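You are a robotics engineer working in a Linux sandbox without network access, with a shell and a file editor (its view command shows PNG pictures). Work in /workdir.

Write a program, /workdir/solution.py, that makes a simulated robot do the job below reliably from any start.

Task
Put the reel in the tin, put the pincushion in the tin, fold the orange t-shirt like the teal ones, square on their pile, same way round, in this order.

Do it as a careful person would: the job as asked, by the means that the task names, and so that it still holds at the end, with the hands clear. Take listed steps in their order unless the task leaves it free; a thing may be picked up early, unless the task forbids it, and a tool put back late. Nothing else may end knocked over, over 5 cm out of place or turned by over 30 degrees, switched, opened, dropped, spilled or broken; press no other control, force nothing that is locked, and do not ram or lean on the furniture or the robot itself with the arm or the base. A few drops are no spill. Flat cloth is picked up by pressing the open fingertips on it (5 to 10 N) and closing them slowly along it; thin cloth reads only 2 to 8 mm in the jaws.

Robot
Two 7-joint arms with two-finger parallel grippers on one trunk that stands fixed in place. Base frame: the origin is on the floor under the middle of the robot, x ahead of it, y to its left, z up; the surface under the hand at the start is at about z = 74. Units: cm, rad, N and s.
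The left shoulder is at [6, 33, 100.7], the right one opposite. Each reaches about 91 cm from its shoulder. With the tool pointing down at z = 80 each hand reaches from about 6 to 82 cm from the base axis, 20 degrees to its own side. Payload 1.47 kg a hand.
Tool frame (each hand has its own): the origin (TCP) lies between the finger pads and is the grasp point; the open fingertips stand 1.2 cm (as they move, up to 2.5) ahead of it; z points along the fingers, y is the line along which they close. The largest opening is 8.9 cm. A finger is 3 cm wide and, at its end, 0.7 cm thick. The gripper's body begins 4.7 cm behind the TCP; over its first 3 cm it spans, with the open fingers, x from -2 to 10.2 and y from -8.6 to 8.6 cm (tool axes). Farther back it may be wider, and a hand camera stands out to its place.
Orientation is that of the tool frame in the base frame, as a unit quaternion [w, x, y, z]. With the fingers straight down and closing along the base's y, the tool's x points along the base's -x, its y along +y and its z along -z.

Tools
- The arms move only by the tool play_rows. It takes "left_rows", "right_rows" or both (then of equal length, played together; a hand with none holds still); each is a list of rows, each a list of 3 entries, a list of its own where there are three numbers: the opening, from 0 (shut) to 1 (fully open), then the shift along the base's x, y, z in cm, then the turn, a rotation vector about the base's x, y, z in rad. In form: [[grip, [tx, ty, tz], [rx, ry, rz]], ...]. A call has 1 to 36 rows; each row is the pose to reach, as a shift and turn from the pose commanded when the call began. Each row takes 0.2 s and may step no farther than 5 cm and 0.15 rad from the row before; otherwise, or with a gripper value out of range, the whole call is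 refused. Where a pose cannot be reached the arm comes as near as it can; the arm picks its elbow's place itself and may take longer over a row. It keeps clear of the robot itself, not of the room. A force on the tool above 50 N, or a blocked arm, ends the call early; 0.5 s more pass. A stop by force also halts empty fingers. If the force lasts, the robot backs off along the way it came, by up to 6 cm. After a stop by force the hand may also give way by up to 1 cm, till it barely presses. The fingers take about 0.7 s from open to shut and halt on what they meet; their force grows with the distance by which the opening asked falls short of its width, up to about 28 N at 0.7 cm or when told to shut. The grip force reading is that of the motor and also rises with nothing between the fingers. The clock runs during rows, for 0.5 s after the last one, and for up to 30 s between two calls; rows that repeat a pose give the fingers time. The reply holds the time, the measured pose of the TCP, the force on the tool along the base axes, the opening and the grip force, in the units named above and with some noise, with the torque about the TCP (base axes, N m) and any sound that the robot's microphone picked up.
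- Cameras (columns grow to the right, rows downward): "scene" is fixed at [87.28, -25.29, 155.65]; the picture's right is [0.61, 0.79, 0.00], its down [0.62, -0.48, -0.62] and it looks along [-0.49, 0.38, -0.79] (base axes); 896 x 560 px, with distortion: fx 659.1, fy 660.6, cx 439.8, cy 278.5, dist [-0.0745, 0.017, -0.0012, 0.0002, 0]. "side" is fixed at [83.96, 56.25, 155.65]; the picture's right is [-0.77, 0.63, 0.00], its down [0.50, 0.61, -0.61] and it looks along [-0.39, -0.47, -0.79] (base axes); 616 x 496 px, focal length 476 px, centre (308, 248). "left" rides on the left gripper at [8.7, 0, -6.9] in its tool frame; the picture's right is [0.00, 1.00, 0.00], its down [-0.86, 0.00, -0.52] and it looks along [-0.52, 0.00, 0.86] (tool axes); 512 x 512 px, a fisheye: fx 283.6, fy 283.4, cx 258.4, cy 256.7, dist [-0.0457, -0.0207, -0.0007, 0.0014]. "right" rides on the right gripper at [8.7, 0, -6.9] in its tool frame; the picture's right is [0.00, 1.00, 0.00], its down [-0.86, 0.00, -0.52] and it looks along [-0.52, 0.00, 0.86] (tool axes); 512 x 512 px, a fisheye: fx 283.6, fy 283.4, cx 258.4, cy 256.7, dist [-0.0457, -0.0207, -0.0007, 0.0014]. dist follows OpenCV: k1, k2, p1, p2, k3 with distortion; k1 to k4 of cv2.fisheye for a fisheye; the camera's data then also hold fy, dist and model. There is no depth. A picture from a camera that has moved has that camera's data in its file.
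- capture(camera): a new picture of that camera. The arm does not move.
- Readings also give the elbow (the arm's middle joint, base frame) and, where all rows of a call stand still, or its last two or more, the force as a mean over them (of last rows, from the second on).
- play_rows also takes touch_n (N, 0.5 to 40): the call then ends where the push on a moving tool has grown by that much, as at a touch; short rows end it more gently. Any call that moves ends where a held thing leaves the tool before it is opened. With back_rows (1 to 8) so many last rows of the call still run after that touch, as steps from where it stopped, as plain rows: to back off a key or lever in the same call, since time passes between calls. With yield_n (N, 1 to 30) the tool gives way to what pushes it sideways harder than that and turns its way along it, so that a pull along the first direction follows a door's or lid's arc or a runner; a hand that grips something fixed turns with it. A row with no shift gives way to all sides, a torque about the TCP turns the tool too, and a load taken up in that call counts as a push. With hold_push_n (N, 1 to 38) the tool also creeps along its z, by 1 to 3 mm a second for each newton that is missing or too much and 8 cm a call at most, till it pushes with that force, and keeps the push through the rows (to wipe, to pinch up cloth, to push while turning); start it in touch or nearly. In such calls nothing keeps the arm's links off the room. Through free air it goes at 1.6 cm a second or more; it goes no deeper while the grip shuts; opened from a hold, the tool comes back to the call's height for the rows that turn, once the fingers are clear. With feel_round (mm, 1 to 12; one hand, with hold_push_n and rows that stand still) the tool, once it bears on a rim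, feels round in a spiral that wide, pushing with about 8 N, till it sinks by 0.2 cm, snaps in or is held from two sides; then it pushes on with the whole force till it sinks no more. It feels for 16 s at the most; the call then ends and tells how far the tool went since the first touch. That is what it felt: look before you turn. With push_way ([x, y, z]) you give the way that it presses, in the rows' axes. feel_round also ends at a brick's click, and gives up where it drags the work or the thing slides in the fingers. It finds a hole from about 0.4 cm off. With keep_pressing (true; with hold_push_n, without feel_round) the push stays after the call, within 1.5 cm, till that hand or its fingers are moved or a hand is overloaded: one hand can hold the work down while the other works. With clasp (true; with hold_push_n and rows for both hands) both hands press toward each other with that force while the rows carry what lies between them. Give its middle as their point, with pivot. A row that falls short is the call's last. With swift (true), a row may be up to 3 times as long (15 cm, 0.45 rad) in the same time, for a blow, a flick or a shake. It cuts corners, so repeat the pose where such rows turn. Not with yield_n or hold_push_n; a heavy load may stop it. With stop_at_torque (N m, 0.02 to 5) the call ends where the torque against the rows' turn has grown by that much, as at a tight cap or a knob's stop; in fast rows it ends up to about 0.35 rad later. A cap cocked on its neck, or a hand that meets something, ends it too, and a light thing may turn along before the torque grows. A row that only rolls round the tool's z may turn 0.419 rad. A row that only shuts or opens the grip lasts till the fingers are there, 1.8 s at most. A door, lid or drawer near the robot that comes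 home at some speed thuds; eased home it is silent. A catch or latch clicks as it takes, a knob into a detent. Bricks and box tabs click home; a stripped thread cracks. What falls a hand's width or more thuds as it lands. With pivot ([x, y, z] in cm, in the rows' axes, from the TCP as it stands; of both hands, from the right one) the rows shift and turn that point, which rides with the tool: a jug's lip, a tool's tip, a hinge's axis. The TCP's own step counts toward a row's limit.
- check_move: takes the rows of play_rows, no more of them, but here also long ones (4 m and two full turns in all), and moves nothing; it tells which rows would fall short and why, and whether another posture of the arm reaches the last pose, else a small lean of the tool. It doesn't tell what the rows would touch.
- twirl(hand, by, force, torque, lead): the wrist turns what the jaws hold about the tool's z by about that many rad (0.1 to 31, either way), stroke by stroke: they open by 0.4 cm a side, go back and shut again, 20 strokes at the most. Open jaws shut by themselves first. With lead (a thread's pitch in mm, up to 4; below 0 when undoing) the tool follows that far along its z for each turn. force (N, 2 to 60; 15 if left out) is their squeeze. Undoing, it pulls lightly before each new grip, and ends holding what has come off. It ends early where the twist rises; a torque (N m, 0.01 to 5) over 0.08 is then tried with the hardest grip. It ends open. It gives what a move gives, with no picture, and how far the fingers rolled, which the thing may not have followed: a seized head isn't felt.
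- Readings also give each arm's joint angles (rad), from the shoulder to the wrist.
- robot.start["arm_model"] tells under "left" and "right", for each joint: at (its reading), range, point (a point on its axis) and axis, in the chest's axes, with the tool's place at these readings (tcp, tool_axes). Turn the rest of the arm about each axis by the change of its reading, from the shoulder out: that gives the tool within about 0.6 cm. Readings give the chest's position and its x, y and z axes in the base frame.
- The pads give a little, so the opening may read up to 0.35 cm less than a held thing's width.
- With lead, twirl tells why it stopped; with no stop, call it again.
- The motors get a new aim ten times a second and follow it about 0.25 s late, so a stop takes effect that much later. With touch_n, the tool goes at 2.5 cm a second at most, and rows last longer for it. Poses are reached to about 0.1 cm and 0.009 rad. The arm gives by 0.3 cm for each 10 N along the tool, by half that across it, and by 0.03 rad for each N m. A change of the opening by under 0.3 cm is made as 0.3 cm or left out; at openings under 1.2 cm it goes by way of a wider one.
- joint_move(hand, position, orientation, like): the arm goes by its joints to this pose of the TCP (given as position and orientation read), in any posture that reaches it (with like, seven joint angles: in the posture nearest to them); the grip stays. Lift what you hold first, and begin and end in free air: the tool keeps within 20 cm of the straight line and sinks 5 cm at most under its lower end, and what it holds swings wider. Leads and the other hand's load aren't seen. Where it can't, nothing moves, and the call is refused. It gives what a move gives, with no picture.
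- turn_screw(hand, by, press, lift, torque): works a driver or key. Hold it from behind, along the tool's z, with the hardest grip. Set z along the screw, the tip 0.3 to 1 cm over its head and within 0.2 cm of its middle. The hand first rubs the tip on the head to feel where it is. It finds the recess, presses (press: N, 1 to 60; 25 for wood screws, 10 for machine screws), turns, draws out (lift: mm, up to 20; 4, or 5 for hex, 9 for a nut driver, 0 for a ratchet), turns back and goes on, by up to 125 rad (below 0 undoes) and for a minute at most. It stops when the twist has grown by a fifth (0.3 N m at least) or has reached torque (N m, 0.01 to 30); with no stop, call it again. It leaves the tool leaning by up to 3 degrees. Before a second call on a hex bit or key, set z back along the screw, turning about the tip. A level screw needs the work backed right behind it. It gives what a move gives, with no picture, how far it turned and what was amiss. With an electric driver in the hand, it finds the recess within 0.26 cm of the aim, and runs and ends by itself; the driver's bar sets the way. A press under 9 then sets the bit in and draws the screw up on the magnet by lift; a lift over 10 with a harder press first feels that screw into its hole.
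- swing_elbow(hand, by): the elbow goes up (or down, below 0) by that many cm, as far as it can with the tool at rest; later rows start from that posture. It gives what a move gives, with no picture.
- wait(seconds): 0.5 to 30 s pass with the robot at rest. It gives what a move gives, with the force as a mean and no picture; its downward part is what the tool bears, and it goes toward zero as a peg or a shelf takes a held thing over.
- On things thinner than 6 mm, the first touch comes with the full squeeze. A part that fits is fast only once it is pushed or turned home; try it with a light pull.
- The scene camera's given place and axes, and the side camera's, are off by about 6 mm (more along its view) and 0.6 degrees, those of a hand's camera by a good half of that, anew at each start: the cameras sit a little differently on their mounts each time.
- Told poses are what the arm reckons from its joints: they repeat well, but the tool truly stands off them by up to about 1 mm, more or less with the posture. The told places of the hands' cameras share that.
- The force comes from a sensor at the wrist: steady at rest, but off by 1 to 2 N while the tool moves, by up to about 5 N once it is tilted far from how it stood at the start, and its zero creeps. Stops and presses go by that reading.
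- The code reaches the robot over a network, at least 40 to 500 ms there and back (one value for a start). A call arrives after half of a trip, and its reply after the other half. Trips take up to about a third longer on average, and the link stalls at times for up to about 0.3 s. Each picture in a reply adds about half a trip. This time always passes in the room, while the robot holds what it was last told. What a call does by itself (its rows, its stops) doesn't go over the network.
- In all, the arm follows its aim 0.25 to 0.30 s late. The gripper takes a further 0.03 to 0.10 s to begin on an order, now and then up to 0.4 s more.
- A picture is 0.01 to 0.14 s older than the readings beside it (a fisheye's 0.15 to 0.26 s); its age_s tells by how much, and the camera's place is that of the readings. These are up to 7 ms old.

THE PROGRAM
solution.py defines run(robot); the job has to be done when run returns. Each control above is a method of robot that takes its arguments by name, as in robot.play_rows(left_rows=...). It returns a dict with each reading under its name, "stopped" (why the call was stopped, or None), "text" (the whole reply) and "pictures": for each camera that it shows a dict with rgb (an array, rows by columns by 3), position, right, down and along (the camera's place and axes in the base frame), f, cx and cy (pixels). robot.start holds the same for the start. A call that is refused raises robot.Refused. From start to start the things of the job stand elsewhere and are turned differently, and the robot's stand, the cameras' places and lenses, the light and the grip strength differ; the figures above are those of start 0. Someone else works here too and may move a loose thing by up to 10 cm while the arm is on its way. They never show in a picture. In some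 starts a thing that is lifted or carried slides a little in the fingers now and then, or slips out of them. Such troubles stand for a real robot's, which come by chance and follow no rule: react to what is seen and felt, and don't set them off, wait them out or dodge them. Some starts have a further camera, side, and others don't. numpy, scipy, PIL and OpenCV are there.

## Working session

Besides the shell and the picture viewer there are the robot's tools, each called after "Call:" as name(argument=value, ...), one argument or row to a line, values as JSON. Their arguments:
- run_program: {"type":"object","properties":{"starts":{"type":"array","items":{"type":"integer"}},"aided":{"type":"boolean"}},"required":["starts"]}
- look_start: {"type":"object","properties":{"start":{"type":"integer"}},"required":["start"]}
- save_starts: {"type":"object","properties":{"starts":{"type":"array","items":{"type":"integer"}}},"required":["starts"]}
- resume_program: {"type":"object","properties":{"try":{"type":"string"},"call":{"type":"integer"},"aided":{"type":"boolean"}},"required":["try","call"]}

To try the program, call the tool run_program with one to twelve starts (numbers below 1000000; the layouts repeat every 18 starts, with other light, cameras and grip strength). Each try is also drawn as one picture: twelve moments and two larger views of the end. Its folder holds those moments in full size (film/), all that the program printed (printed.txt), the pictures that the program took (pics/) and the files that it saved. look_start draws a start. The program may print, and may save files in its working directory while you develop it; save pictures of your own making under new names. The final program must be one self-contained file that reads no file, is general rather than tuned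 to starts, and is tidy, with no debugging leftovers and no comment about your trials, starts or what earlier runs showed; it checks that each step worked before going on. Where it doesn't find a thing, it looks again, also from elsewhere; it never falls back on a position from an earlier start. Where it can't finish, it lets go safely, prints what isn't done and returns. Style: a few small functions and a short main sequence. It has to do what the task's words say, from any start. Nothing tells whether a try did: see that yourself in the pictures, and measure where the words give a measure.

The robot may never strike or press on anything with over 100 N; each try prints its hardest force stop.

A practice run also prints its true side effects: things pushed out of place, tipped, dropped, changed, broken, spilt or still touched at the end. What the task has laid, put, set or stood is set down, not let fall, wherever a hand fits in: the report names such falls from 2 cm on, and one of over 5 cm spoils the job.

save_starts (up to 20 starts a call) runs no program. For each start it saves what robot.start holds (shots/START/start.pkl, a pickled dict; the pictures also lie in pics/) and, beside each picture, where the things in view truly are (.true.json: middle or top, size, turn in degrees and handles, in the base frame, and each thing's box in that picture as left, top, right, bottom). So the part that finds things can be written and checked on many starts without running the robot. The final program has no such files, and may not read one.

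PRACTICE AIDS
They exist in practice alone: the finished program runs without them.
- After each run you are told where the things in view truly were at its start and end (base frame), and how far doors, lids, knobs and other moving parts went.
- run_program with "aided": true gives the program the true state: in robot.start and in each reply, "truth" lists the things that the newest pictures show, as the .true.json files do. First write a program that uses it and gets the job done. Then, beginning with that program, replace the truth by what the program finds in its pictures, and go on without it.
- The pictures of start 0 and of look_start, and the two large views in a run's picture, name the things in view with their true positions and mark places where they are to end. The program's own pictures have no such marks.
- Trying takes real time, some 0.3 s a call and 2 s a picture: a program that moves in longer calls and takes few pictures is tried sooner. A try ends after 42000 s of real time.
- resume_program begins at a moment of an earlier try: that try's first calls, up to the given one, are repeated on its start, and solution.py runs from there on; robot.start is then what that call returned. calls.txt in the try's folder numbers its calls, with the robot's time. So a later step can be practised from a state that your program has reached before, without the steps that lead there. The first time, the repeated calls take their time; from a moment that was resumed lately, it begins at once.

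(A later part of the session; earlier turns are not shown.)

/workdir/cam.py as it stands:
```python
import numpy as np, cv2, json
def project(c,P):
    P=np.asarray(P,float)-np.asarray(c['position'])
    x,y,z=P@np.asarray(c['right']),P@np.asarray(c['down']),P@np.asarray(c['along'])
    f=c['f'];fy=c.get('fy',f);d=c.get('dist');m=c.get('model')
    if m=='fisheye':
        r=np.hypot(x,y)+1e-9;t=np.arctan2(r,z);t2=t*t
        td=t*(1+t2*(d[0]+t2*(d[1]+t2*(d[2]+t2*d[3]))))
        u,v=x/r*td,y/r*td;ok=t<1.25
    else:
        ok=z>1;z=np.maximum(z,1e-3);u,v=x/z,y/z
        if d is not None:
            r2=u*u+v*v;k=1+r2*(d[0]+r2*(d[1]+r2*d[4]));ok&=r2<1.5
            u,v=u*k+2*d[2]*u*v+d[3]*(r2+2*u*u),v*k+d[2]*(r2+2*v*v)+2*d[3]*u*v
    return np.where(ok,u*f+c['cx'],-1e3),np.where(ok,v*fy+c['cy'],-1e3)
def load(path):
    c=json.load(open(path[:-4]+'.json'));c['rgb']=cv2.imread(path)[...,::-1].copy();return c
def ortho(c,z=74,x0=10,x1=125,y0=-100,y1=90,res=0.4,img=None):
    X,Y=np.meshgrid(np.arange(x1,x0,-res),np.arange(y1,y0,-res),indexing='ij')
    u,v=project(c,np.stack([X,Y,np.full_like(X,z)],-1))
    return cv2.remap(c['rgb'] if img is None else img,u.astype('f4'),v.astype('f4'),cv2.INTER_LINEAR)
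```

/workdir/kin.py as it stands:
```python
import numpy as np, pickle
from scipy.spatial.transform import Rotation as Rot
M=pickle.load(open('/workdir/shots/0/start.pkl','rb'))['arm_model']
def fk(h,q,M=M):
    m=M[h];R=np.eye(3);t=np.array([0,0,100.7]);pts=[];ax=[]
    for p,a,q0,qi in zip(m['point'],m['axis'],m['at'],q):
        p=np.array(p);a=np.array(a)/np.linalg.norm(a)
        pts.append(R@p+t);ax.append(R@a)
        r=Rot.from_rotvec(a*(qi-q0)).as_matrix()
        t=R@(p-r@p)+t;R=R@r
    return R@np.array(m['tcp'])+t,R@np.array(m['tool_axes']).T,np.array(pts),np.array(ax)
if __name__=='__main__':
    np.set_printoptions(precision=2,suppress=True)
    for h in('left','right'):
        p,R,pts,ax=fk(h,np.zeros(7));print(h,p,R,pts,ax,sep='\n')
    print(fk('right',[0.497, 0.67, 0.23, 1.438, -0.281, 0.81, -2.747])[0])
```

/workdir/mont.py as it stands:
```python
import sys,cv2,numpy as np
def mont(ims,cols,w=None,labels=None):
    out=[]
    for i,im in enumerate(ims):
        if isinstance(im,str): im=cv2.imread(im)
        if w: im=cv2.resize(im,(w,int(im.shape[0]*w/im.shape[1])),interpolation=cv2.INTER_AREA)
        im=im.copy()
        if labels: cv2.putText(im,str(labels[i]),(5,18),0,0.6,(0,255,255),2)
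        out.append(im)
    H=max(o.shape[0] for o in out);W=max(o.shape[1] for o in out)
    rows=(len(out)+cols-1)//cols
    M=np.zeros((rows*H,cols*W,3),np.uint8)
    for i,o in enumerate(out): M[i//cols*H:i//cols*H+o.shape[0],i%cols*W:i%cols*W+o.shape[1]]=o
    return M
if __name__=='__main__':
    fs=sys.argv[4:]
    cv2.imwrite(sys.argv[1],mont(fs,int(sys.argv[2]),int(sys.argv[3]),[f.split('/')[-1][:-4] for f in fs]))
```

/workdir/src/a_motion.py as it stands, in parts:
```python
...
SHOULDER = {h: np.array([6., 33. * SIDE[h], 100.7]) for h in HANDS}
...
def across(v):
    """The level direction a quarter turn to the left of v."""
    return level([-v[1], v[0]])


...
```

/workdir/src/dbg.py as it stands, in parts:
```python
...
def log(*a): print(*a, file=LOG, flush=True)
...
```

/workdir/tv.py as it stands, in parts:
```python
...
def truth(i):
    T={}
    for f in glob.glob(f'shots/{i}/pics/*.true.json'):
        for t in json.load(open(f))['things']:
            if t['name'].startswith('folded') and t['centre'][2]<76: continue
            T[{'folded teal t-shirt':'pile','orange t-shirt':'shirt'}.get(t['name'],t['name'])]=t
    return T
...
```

```bash
cd /workdir && R=runs/006_start16; python3 mont.py view/m.png 3 620 $R/c066_scene.png $R/c067_side.png $R/c071_scene.png $R/c074_left.png $R/c075_scene.png $R/c080_scene.png $R/c085_scene.png $R/c091_scene.png $R/c101_left.png; grep -v "put_in_tin\|find:\|pick:\|set_down\|__init__" runs/006_start16/log.txt | cut -c1-300 | sed -n 4,30p
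```

```text
plan 8.670359110555811 [49.  0.  0.] [1. 0. 0.]
#55 play_ 1 ['take_heap:608', 'run:737'] t=73.7 r=326 R[61.8,-19.2,106.0] F[0.1,-0.1,0.2] o=8.88 e=-30 q=[0.2,0.2,0.0,1.5,-0.0,1.3,0.0]
#56 pic c056_right ['take_heap:608', 'run:737'] [[[72.5, -18.0, 74.1], [67.7, -13.3, 74.1], [64.7, -10.3, 74.5], [78.9, -23.2, 74.1]], [67.7, -6.6, 74.1], 0.24, 81.3]
#57 play_ 8 ['take_heap:616', 'run:737'] t=76.8 r=338 R[79.8,-23.2,82.9] F[0.2,0.1,-1.3] o=5.8 e=-27 q=[0.3,1.0,-0.2,0.9,-0.0,1.0,0.8]
#58 play_ 4 ['take_heap:617', 'run:737'] t=80.2 r=613 R[79.9,-23.0,77.0] F[-0.2,-0.6,2.6] o=0.48 e=-27 q=[0.3,1.1,-0.2,0.9,-0.0,0.9,0.8]
#59 play_ 21 ['run:738'] t=85.8 r=882 L[45.3,-0.6,97.1] F[-0.3,0.5,0.6] o=8.88 e=35 q=[2.9,-0.9,-2.1,2.6,-0.1,-1.5,-0.7] R[61.9,-15.1,145.6] F[-0.1,0.1,-2.5] o=0.48 e=-31 q=[0.3,0.0,-0.0,1.1,-0.0,1.0,0.0]
#60 pic c060_left ['lowest_tip:640', 'run:740'] [[[64.5, -10.2, 117.1], [65.3, -23.2, 101.7], [56.8, -13.5, 102.0], [63.4, -14.4, 143.2]], [64.9, -8.4, 125.2], 0.12, 147.3]
#61 play_ 3 ['lowest_tip:647', 'run:740'] t=87.2 r=925 L[50.7,-10.1,101.9] F[-0.5,0.7,0.7] o=8.88 e=31 q=[3.0,-0.8,-2.0,2.3,0.1,-1.2,-0.8]
#62 pic c062_left ['lowest_tip:648', 'run:740'] [[[64.2, -10.1, 117.1], [65.2, -22.6, 101.6], [56.4, -13.2, 102.0], [63.3, -14.4, 143.1]], [64.6, -8.3, 125.1], 0.12, 147.2]
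tip [ 54.91782131 -13.12478923 101.89515332]
#63 play_ 4 ['run:742'] t=93.9 r=1190 L[54.9,-13.1,103.2] F[-0.6,0.1,0.6] o=0.23 e=30 q=[3.1,-0.9,-2.0,2.1,0.1,-1.1,-0.9]
span 42.05158069107336 em -1
#64 play_ 8 ['run:754'] t=97.5 r=1432 L[63.0,21.0,118.0] F[0.3,-2.0,-0.2] o=0.23 e=37 q=[2.5,-0.5,-1.6,1.4,2.1,-1.0,-2.5] R[63.0,-21.1,118.2] F[0.3,1.5,-2.3] o=0.48 e=-33 q=[0.2,-0.2,-0.0,2.0,-0.2,0.4,0.2]
#65 swing 0 ['raise_elbow:170', 'run:755'] t=98.9 r=1569 L[62.9,20.9,117.9] F[-0.1,-1.8,-0.3] o=0.23 e=35 q=[2.6,-0.3,-2.0,1.3,2.4,-0.9,-2.6]
   TEXT ['left hand out of reach, approached as far as the arm can: row 1']
#66 pic c066_scene ['run:756'] [[[61.4, -19.9, 88.8], [63.4, 8.9, 86.2], [64.3, 21.0, 115.4], [64.0, -21.0, 115.5]], [66.4, -1.5, 110.5], 0.14, 119.5]
#67 pic c067_side ['run:756'] [[[61.1, -19.8, 88.9], [63.7, 8.9, 86.2], [64.3, 21.0, 115.4], [64.0, -21.0, 115.5]], [66.4, -1.5, 110.5], 0.14, 119.5]
#68 pic c068_left ['run:756'] [[[60.9, -19.8, 88.9], [63.8, 8.8, 86.2], [64.3, 21.0, 115.4], [64.0, -21.0, 115.5]], [66.4, -1.5, 110.5], 0.14, 119.5]
#69 pic c069_right ['run:756'] [[[60.9, -19.8, 88.9], [63.7, 8.8, 86.1], [64.3, 21.0, 115.4], [64.0, -21.0, 115.5]], [66.4, -1.5, 110.5], 0.14, 119.5]
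#70 play_ 28 ['run:760'] t=106.6 r=1964 L[71.3,21.0,78.4] F[-0.1,-1.2,0.2] o=0.23 e=30 q=[3.1,-1.5,-1.6,0.7,1.5,-1.3,-2.7] R[72.2,-21.0,78.4] F[0.1,0.9,-1.2] o=0.48 e=-28 q=[0.2,0.7,-0.0,1.7,-0.0,0.4,0.0]
   TEXT ['left hand out of reach, approached as far as the arm can: row 26 (row 26: joint 1 at its end (1 is at the shoulder); short by 1.0 cm and 0.0 rad)']
#71 pic c071_scene ['run:764'] [[[44.0, -20.1, 75.0], [42.2, 10.8, 75.1], [71.3, 21.2, 75.6], [71.9, -21.0, 75.6]], [67.3, -1.0, 74.2], 0.72, 79.5]
#72 play_ 3 ['run:765'] t=109.3 r=2056 L[71.1,24.1,87.4] F[0.2,-0.6,0.0] o=3.04 e=30 q=[3.1,-1.4,-1.6,0.5,1.5,-1.4,-2.9] R[72.2,-24.0,87.3] F[0.3,-0.3,-0.9] o=2.96 e=-30 q=[0.2,0.5,-0.0,1.7,-0.0,0.5,-0.0]
#73 play_ 9 ['run:767'] t=110.6 r=2060 L[70.0,22.7,89.0] F[0.1,-0.1,0.4] o=3.04 e=30 q=[3.1,-1.4,-1.6,0.6,1.5,-1.4,-2.8] R[68.9,-26.6,89.4] F[0.0,0.2,-1.2] o=3.67 e=-31 q=[0.1,0.4,-0.0,1.8,0.0,0.6,-0.1]
   TEXT ['left hand out of reach, approached as far as the arm can: row 1 (row 1: joint 1 at its end (1 is at the shoulder); short by 1.2 cm and 0.017 rad)']
#74 pic c074_left ['run:767'] [[[44.2, -20.1, 75.0], [42.2, 10.8, 75.1], [73.4, 21.6, 74.6], [72.3, -20.6, 75.1]], [67.3, -1.0, 74.2], 0.76, 78.3]
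#75 pic c075_scene ['run:767'] [[[44.2, -20.1, 75.0], [42.2, 10.8, 75.1], [73.4, 21.6, 74.6], [72.3, -20.6, 75.1]], [67.3, -1.0, 74.2], 0.76, 78.3]
```

View /workdir/view/m.png

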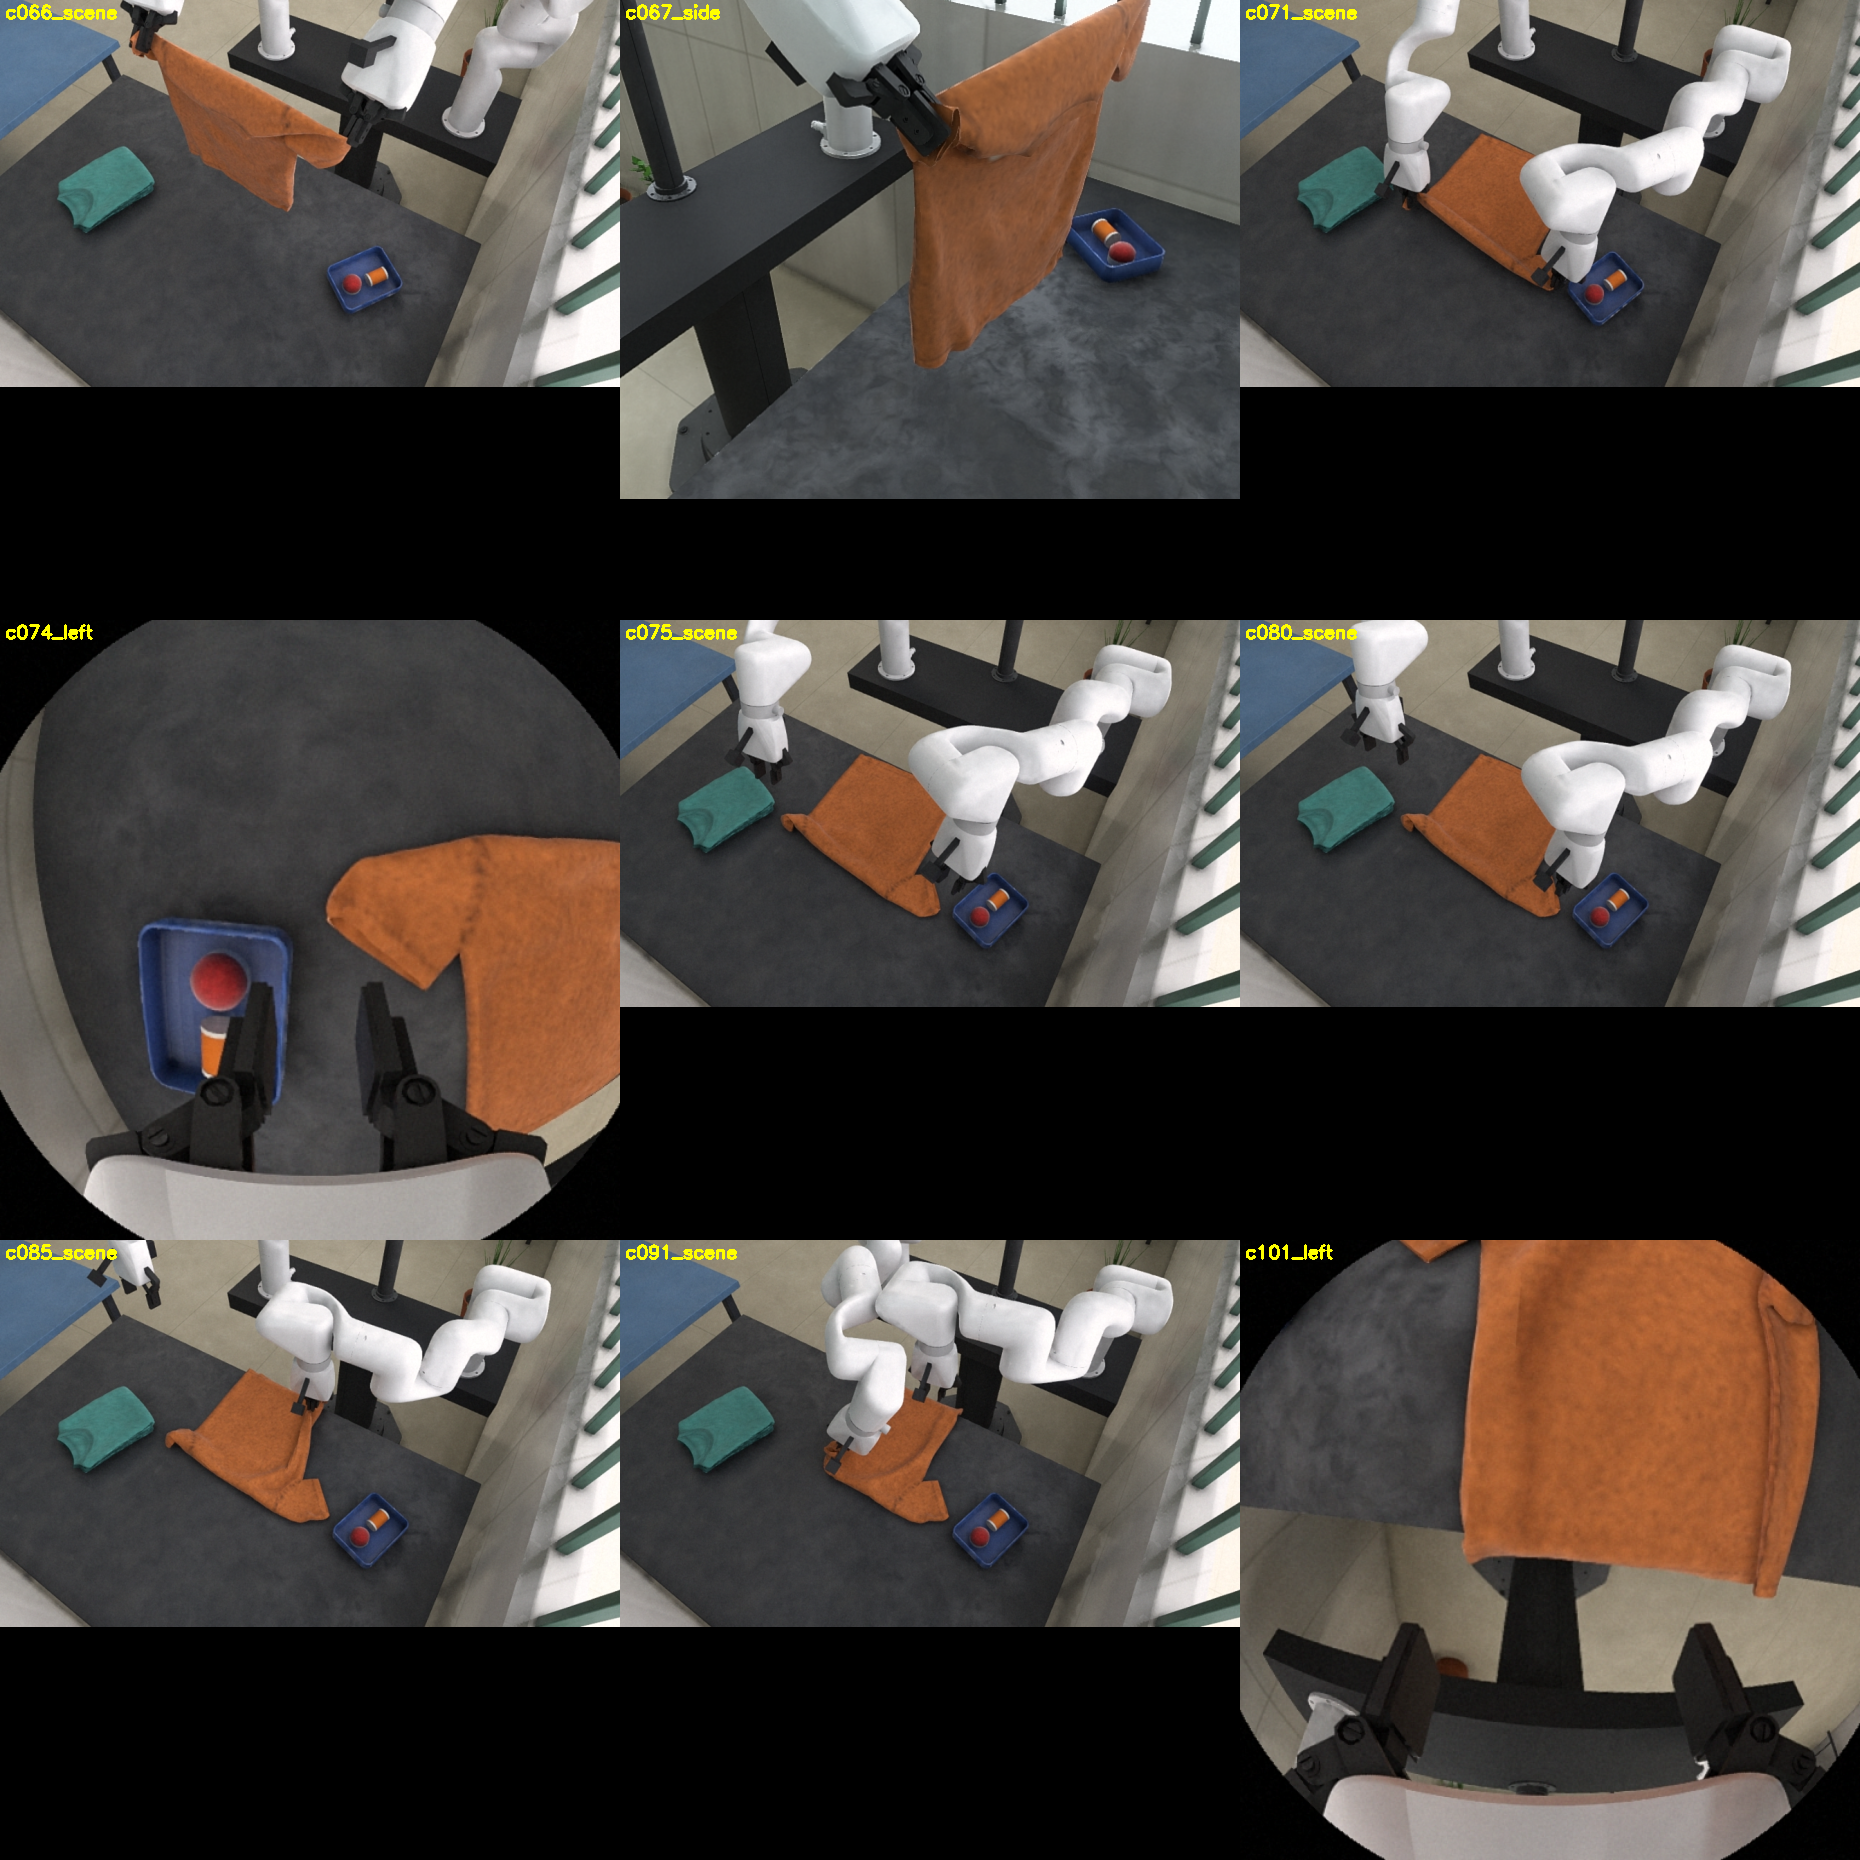

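```bash
cd /workdir && cat layouts.py; cat > t.py <<'E'
import pickle,numpy as np,cv2,json
from mont import mont
exec(open('tv.py').read().split('if __name__')[0]) if False else None
L=pickle.load(open('layouts.pkl','rb'))
print(type(L), L[0])
import kin
for h in ('left','right'): print(kin.M[h]['range'])
E
python3 t.py; cat tv.py | head -20
for s in 0 1 6 7 9 12 16 17 14 2 5 4; do echo -n "$s: "; grep "pic c..._scene \['run:756" runs/006_start$s/log.txt | cut -d' ' -f3,5-; done
```

```text
from tv import *
L={}
for i in range(18):
    T=truth(i)
    fs=glob.glob(f'runs/005_start{i}/pics/00[45]_*.png')
    D=pickle.load(open(f'shots/{i}/start.pkl','rb'))['pictures'];P=[load(f) for f in fs]+[D['left'],D['right']]
    for p in P:p['jaws']=8.88
    tb=Table(P);o={'inward':tb.inward,'near':tb.near}
    for n,(a,b) in(('tin',(14,11)),('pile',(22.9,18.9))):
        if n in T:
            y=np.radians(T[n]['yaw']+90);o[n]=(np.array(T[n]['centre']),np.array([np.cos(y),np.sin(y),0]),a,b)
        else:
            t=next(filter(None,(see(n,p,tb) for p in P)));o[n]=(t.middle,t.way,a,b)
    L[i]=o
pickle.dump(L,open('layouts.pkl','wb'))
<class 'dict'> {'inward': array([0.99996192, 0.00872654, 0.        ]), 'near': np.float64(41.75), 'tin': (array([57.6, 35.3, 75.7]), array([0.83867057, 0.54463904, 0.        ]), 14, 11), 'pile': (array([ 77.81682983, -36.7631189 ,  78.        ]), array([0.82404193, 0.56652881, 0.        ]), 22.9, 18.9)}
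[[-3.05433, 3.05433], [-2.02458, 2.05949], [-3.05433, 3.05433], [-0.05236, 3.15905], [-3.05433, 3.05433], [-1.65806, 3.10669], [-3.05433, 3.05433]]
[[-3.05433, 3.05433], [-2.02458, 2.05949], [-3.05433, 3.05433], [-0.05236, 3.15905], [-3.05433, 3.05433], [-1.65806, 3.10669], [-3.05433, 3.05433]]
import glob,json,pickle,time
for f in ('src/a_motion.py','src/b_vision.py'): exec(open(f).read())
from cam import load
def truth(i):
    T={}
    for f in glob.glob(f'shots/{i}/pics/*.true.json'):
        for t in json.load(open(f))['things']:
            if t['name'].startswith('folded') and t['centre'][2]<76: continue
            T[{'folded teal t-shirt':'pile','orange t-shirt':'shirt'}.get(t['name'],t['name'])]=t
    return T
if __name__=='__main__':
  for i in range(18):
    T=truth(i)
    fs=glob.glob(f'runs/005_start{i}/pics/00[45]_*.png')
    D=pickle.load(open(f'shots/{i}/start.pkl','rb'))['pictures'];P=[load(f) for f in fs]+[D['left'],D['right']]
    for p in P:p['jaws']=8.88
    t0=time.time();tb=Table(P);s=f'{i} {len(fs)} edge {np.degrees(np.arctan2(tb.inward[1],tb.inward[0])):.1f} {tb.near:.1f} |'
    for n in SEEN_AT:
        t=next(filter(None,(see(n,p,tb) for p in P)),None)
        if t is None: s+=f' {n} NONE |';continue
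0: c066_scene [[[63.5, -16.3, 89.3], [65.3, 12.3, 89.6], [64.5, 20.9, 115.6], [64.1, -20.9, 115.5]], [67.1, -0.7, 109.6], 0.15, 119.8]
1: c066_scene [[[62.3, -24.3, 94.9], [63.1, 1.5, 84.8], [64.4, 12.8, 111.6], [64.4, -18.7, 121.3]], [67.3, -8.3, 105.2], 0.24, 124.5]
6: c066_scene [[[65.5, -32.5, 95.1], [63.3, -8.9, 83.9], [61.4, 3.7, 113.0], [68.3, -27.6, 120.8]], [68.3, -13.5, 105.0], 0.22, 123.4]
7: c068_scene [[[64.9, 20.4, 98.0], [62.6, -0.8, 112.6], [61.6, 17.9, 83.3], [64.2, 34.6, 120.6]], [63.6, 35.4, 101.1], 0.2, 123.5]
9: c066_scene [[[61.8, -24.8, 94.2], [63.1, -0.2, 83.2], [63.2, 13.4, 112.7], [64.1, -18.8, 121.1]], [67.8, -7.6, 105.3], 0.23, 123.6]
12: c066_scene [[[61.6, -26.3, 96.6], [61.6, -1.8, 84.2], [63.4, 11.1, 111.9], [64.2, -18.5, 120.9]], [66.1, -7.5, 104.1], 0.22, 124.0]
16: c066_scene [[[61.4, -19.9, 88.8], [63.4, 8.9, 86.2], [64.3, 21.0, 115.4], [64.0, -21.0, 115.5]], [66.4, -1.5, 110.5], 0.14, 119.5]
17: c065_scene [[[60.2, 2.9, 103.3], [63.4, 20.8, 114.4], [65.6, 21.0, 116.7], [64.0, -20.9, 115.2]], [68.2, -0.9, 108.9], 0.26, 120.7]
14: c066_scene [[[64.1, 30.3, 103.8], [66.7, 23.8, 89.2], [60.8, 10.8, 105.9], [65.4, 31.6, 128.8]], [63.7, 28.3, 107.5], 0.17, 132.5]
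2: c066_scene [[[70.6, -21.2, 114.0], [62.1, -28.8, 97.3], [55.3, -16.3, 103.9], [64.7, -21.7, 139.2]], [63.9, -21.0, 117.5], 0.14, 143.4]
5: c066_scene [[[66.8, 10.2, 100.2], [65.3, -9.8, 113.1], [63.9, 8.9, 84.5], [66.5, 22.2, 121.1]], [67.9, 22.4, 103.0], 0.18, 124.4]
4: c078_scene [[[67.4, -19.1, 114.0], [64.3, -32.3, 98.4], [57.5, -16.2, 103.3], [65.2, -22.5, 139.5]], [64.0, -20.8, 118.1], 0.15, 143.8]
```

```bash
cd /workdir && cat > t2.py <<'E'
import glob,re,cv2,numpy as np
from mont import mont
ims=[];lab=[]
for s in (0,1,6,7,9,12,16,17,14,2,5,4):
    t=open(f'runs/006_start{s}/log.txt').read()
    m=re.search(r"pic (c\d+_scene) \['run:756",t)
    if m: ims.append(f'runs/006_start{s}/{m.group(1)}.png');lab.append(s)
cv2.imwrite('view/m.png',mont(ims,3,600,lab))
E
python3 t2.py
```

```text
(no output)
```

View /workdir/view/m.png

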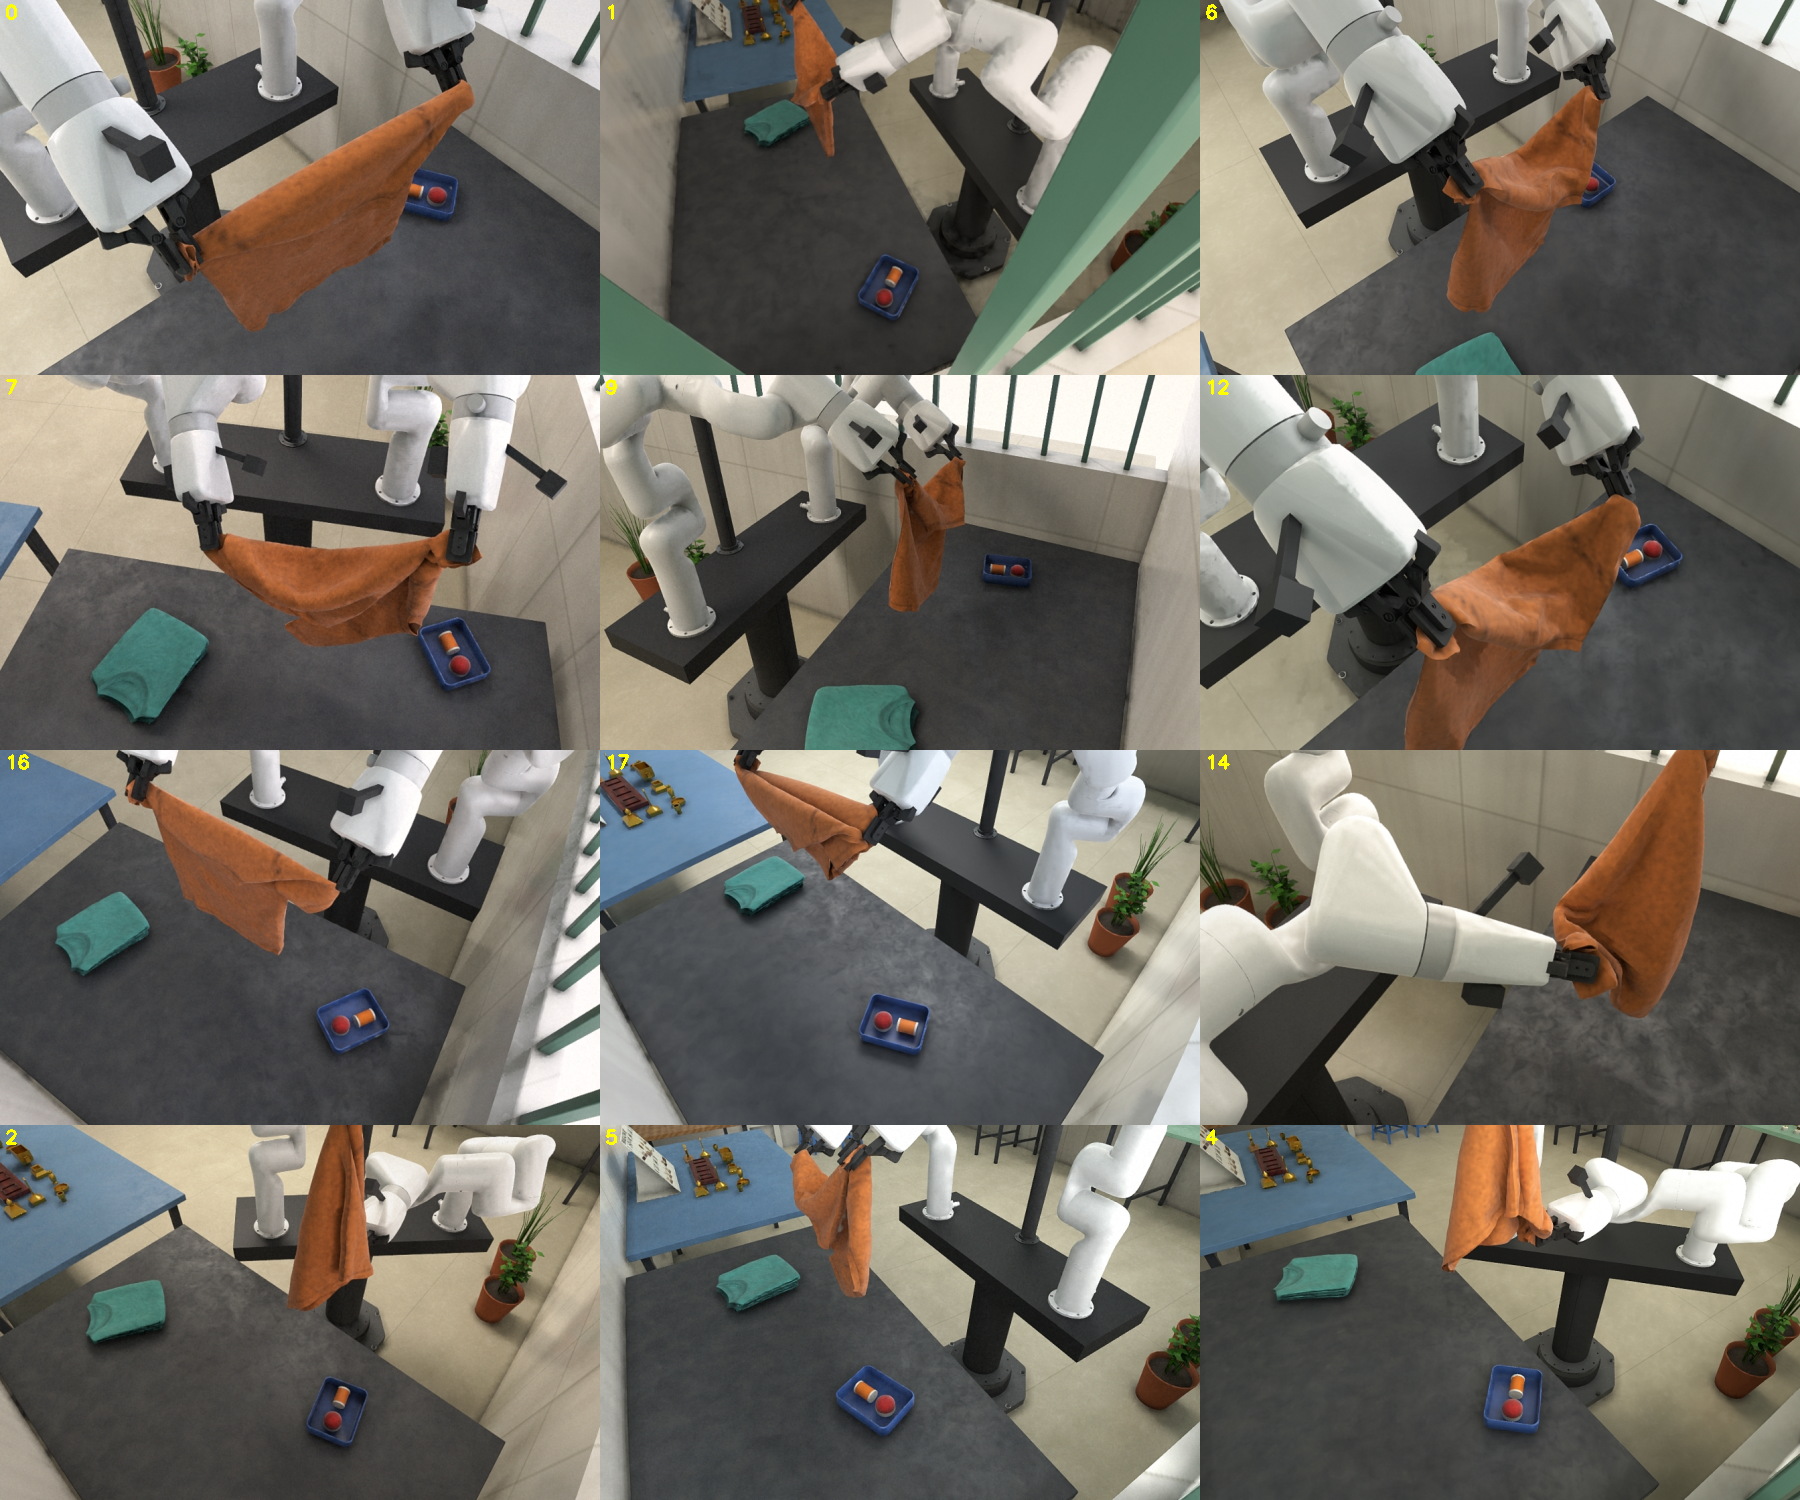

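```bash
cd /workdir
cat > lay.py <<'E'
from tv import *
from mont import mont
L=pickle.load(open('layouts.pkl','rb'))
S=2.6
def px(p): return (int((75-p[1])*S),int((115-p[0])*S))
def poly(im,P,c,t=1): cv2.polylines(im,[np.array([px(p) for p in P])],True,c,t,cv2.LINE_AA)
def rect(m,w,a,b): return [m+w*a/2*i+across(w)*b/2*j for i,j in((1,1),(1,-1),(-1,-1),(-1,1))]
def draw(i):
    o=L[i];im=np.full((int(115*S),int(170*S),3),255,'u1')
    inw=o['inward'];l=across(inw)
    poly(im,[inw*o['near']+l*200,inw*o['near']-l*200],(0,0,0))
    for h,c in(('left',(0,0,255)),('right',(255,0,0))):
        for r in(72,82): cv2.circle(im,px(SHOULDER[h]),int(r*S),c,1,cv2.LINE_AA)
        cv2.circle(im,px(SHOULDER[h]),3,c,-1)
    poly(im,rect(*o['tin']),(160,60,0),2);poly(im,rect(*o['pile']),(120,160,0),2)
    cv2.line(im,px(o['pile'][0]),px(o['pile'][0]+o['pile'][1]*11),(120,160,0),2)
    T=truth(i)
    if 'shirt' in T:
        poly(im,T['shirt']['corners'],(0,120,255),1);cv2.circle(im,px(T['shirt']['own_corners'][3]),3,(0,120,255),-1)
    return im
if __name__=='__main__':
    cv2.imwrite('view/m.png',mont([draw(i) for i in range(18)],4,None,list(range(18))))
E
sed -i 's/(0,255,255),2)/(0,200,255),2)/' mont.py; python3 lay.py
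```

```text
(no output)
```

View /workdir/view/m.png

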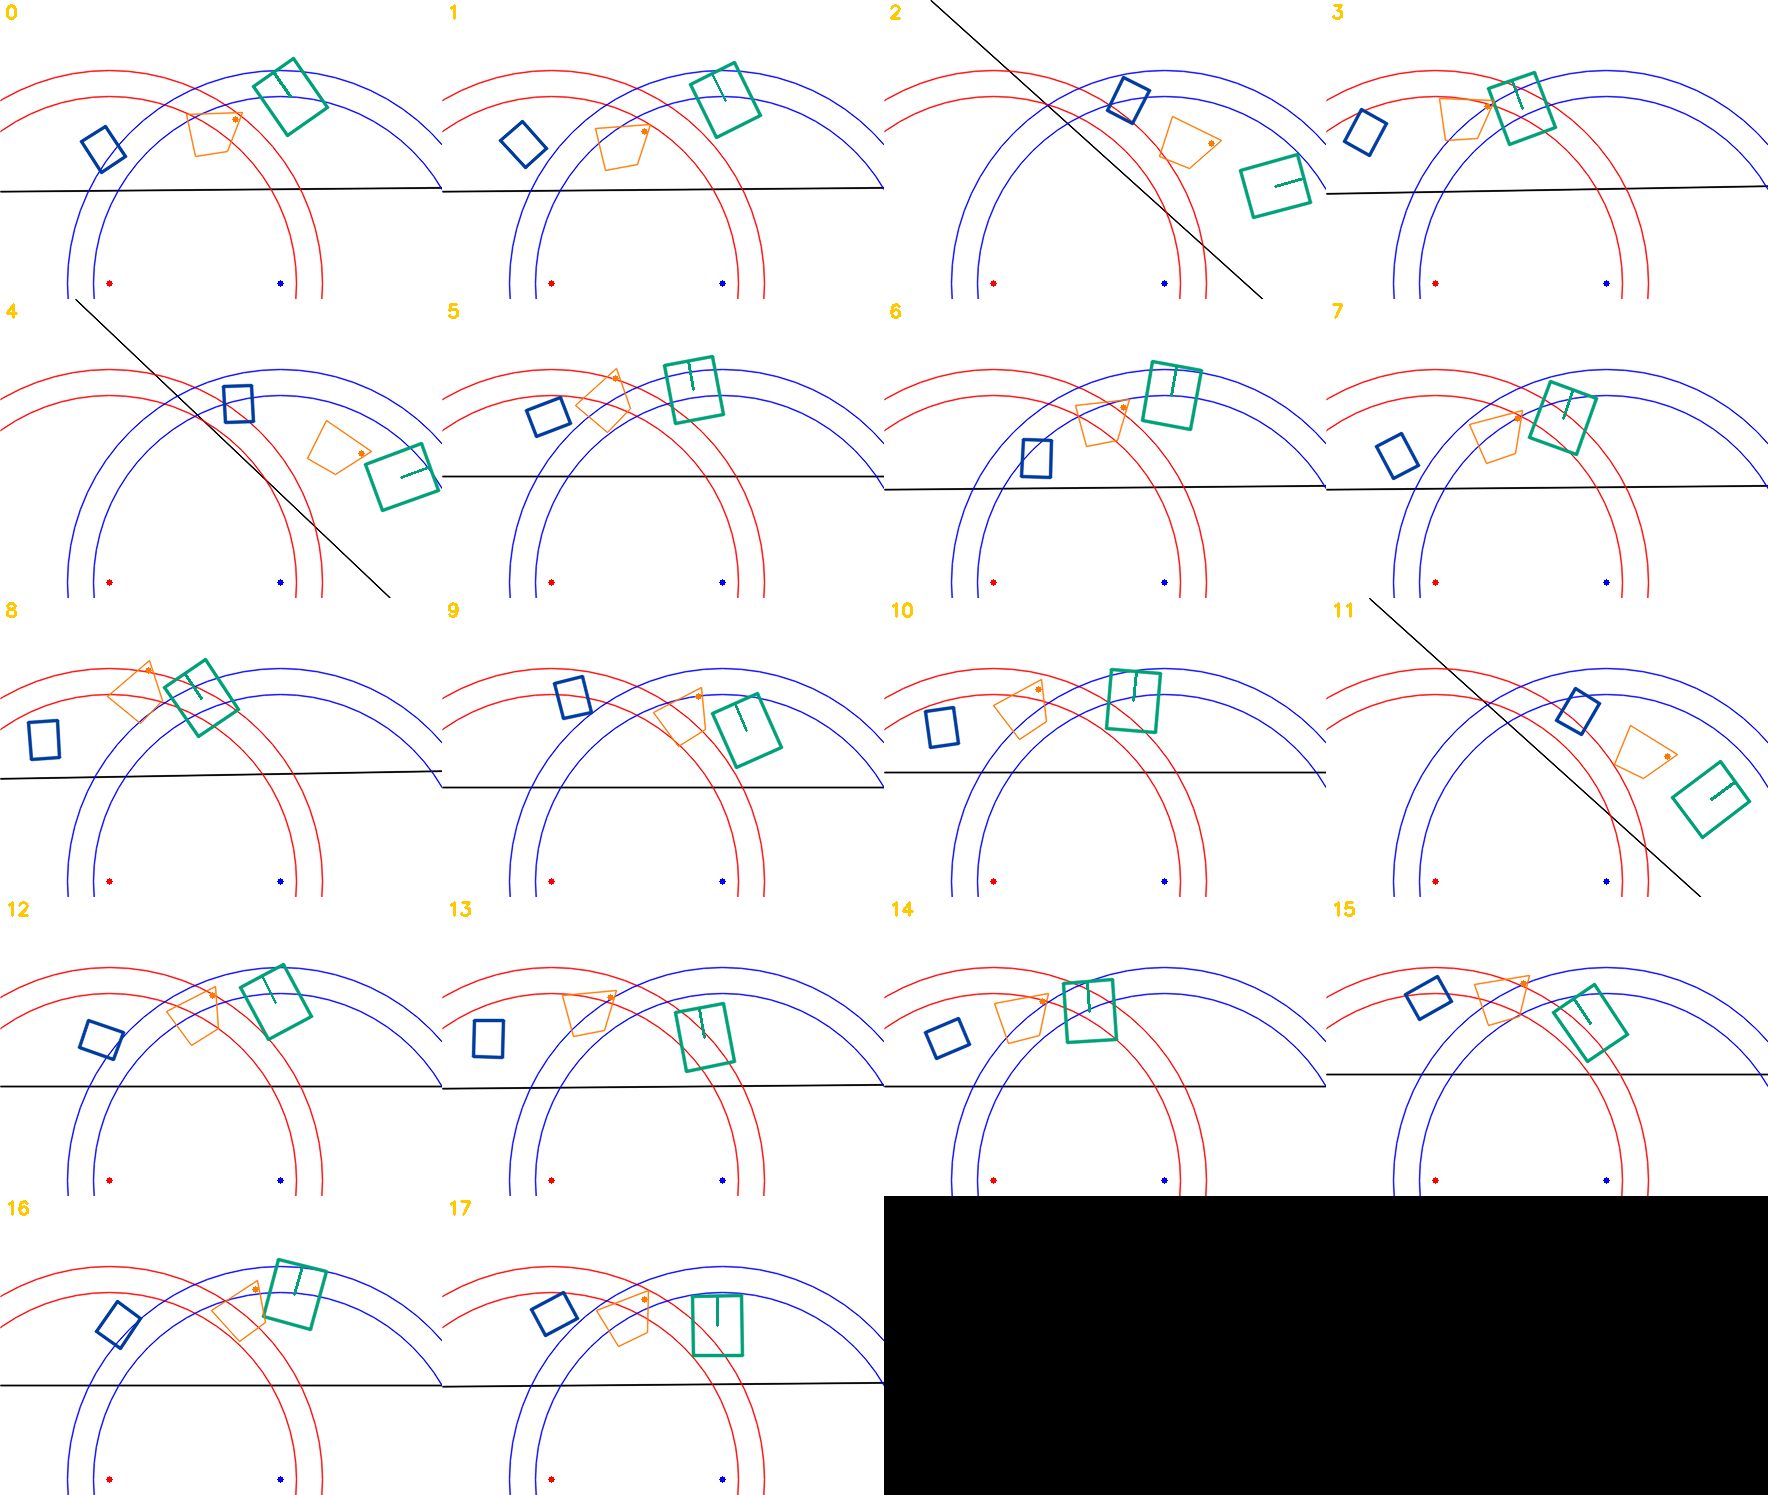

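```bash
cd /workdir && cat > t2.py <<'E'
from cam import *
from mont import mont
R='runs/006_start16/'
ims=[]
for f in ('c074_left','c080_scene'):
    c=load(R+f+'.png');im=ortho(c,74.8,36,86,-32,32,.08)[...,::-1].copy()
    for x in range(40,86,5): cv2.line(im,(0,int((86-x)/.08)),(15,int((86-x)/.08)),(255,255,255));cv2.putText(im,str(x),(16,int((86-x)/.08)+4),0,.4,(255,255,255))
    for y in range(-30,32,5): cv2.line(im,(int((32-y)/.08),0),(int((32-y)/.08),15),(255,255,255));cv2.putText(im,str(y),(int((32-y)/.08)-8,28),0,.4,(255,255,255))
    ims.append(im)
for f in ('c066_scene','c067_side'):
    c=load(R+f+'.png');Z,Y=np.meshgrid(np.arange(125,75,-.08),np.arange(32,-32,-.08),indexing='ij')
    u,v=project(c,np.stack([np.full_like(Z,65.5),Y,Z],-1));im=cv2.remap(c['rgb'],u.astype('f4'),v.astype('f4'),cv2.INTER_CUBIC)[...,::-1].copy()
    for x in range(80,125,5): cv2.putText(im,'-'+str(x),(0,int((125-x)/.08)+4),0,.4,(255,255,255))
    ims.append(im)
cv2.imwrite('view/m.png',mont(ims,2))
E
python3 t2.py
```

```text
(no output)
```

View /workdir/view/m.png

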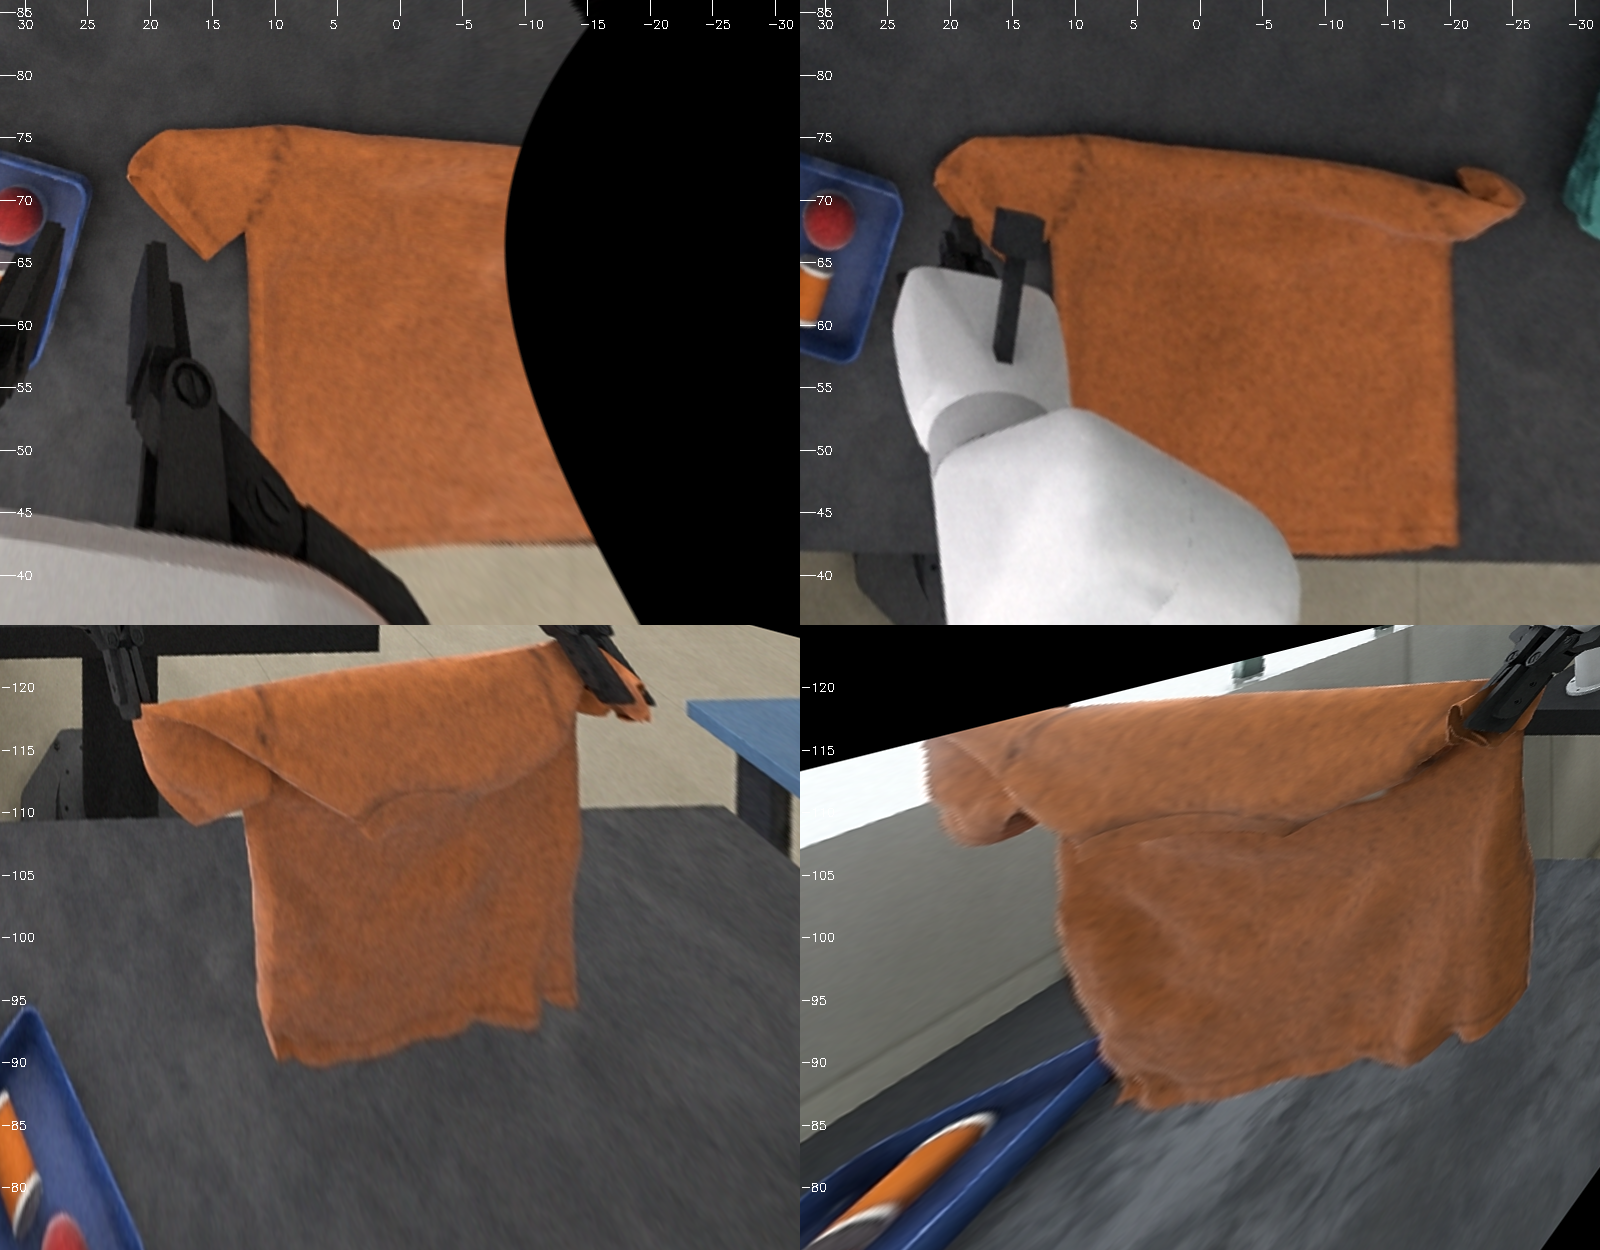

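```bash
cd /workdir
cat > t2.py <<'E'
import re
from cam import *
from mont import mont
ims=[];lab=[]
for s in (0,1,6,7,9,12,16,17,14,2,5,4):
    t=open(f'runs/006_start{s}/log.txt').read()
    m=re.search(r"pic (c\d+_(left|right)) \['lowest_tip:640",t)
    f=f'runs/006_start{s}/{m.group(1)}.png';c=load(f);im=c['rgb'][...,::-1].copy()
    T=c['truth']
    for k,p in enumerate(T['own_corners']):
        u,v=project(c,p);cv2.putText(im,'HHSS'[k]+str(k),(int(u),int(v)+12),0,.45,(0,255,0),1)
    ims.append(cv2.resize(im[0:300,100:412],None,fx=1.45,fy=1.45));lab.append(s)
cv2.imwrite('view/m.png',mont(ims,4,None,lab))
E
python3 t2.py
```

```text
(no output)
```

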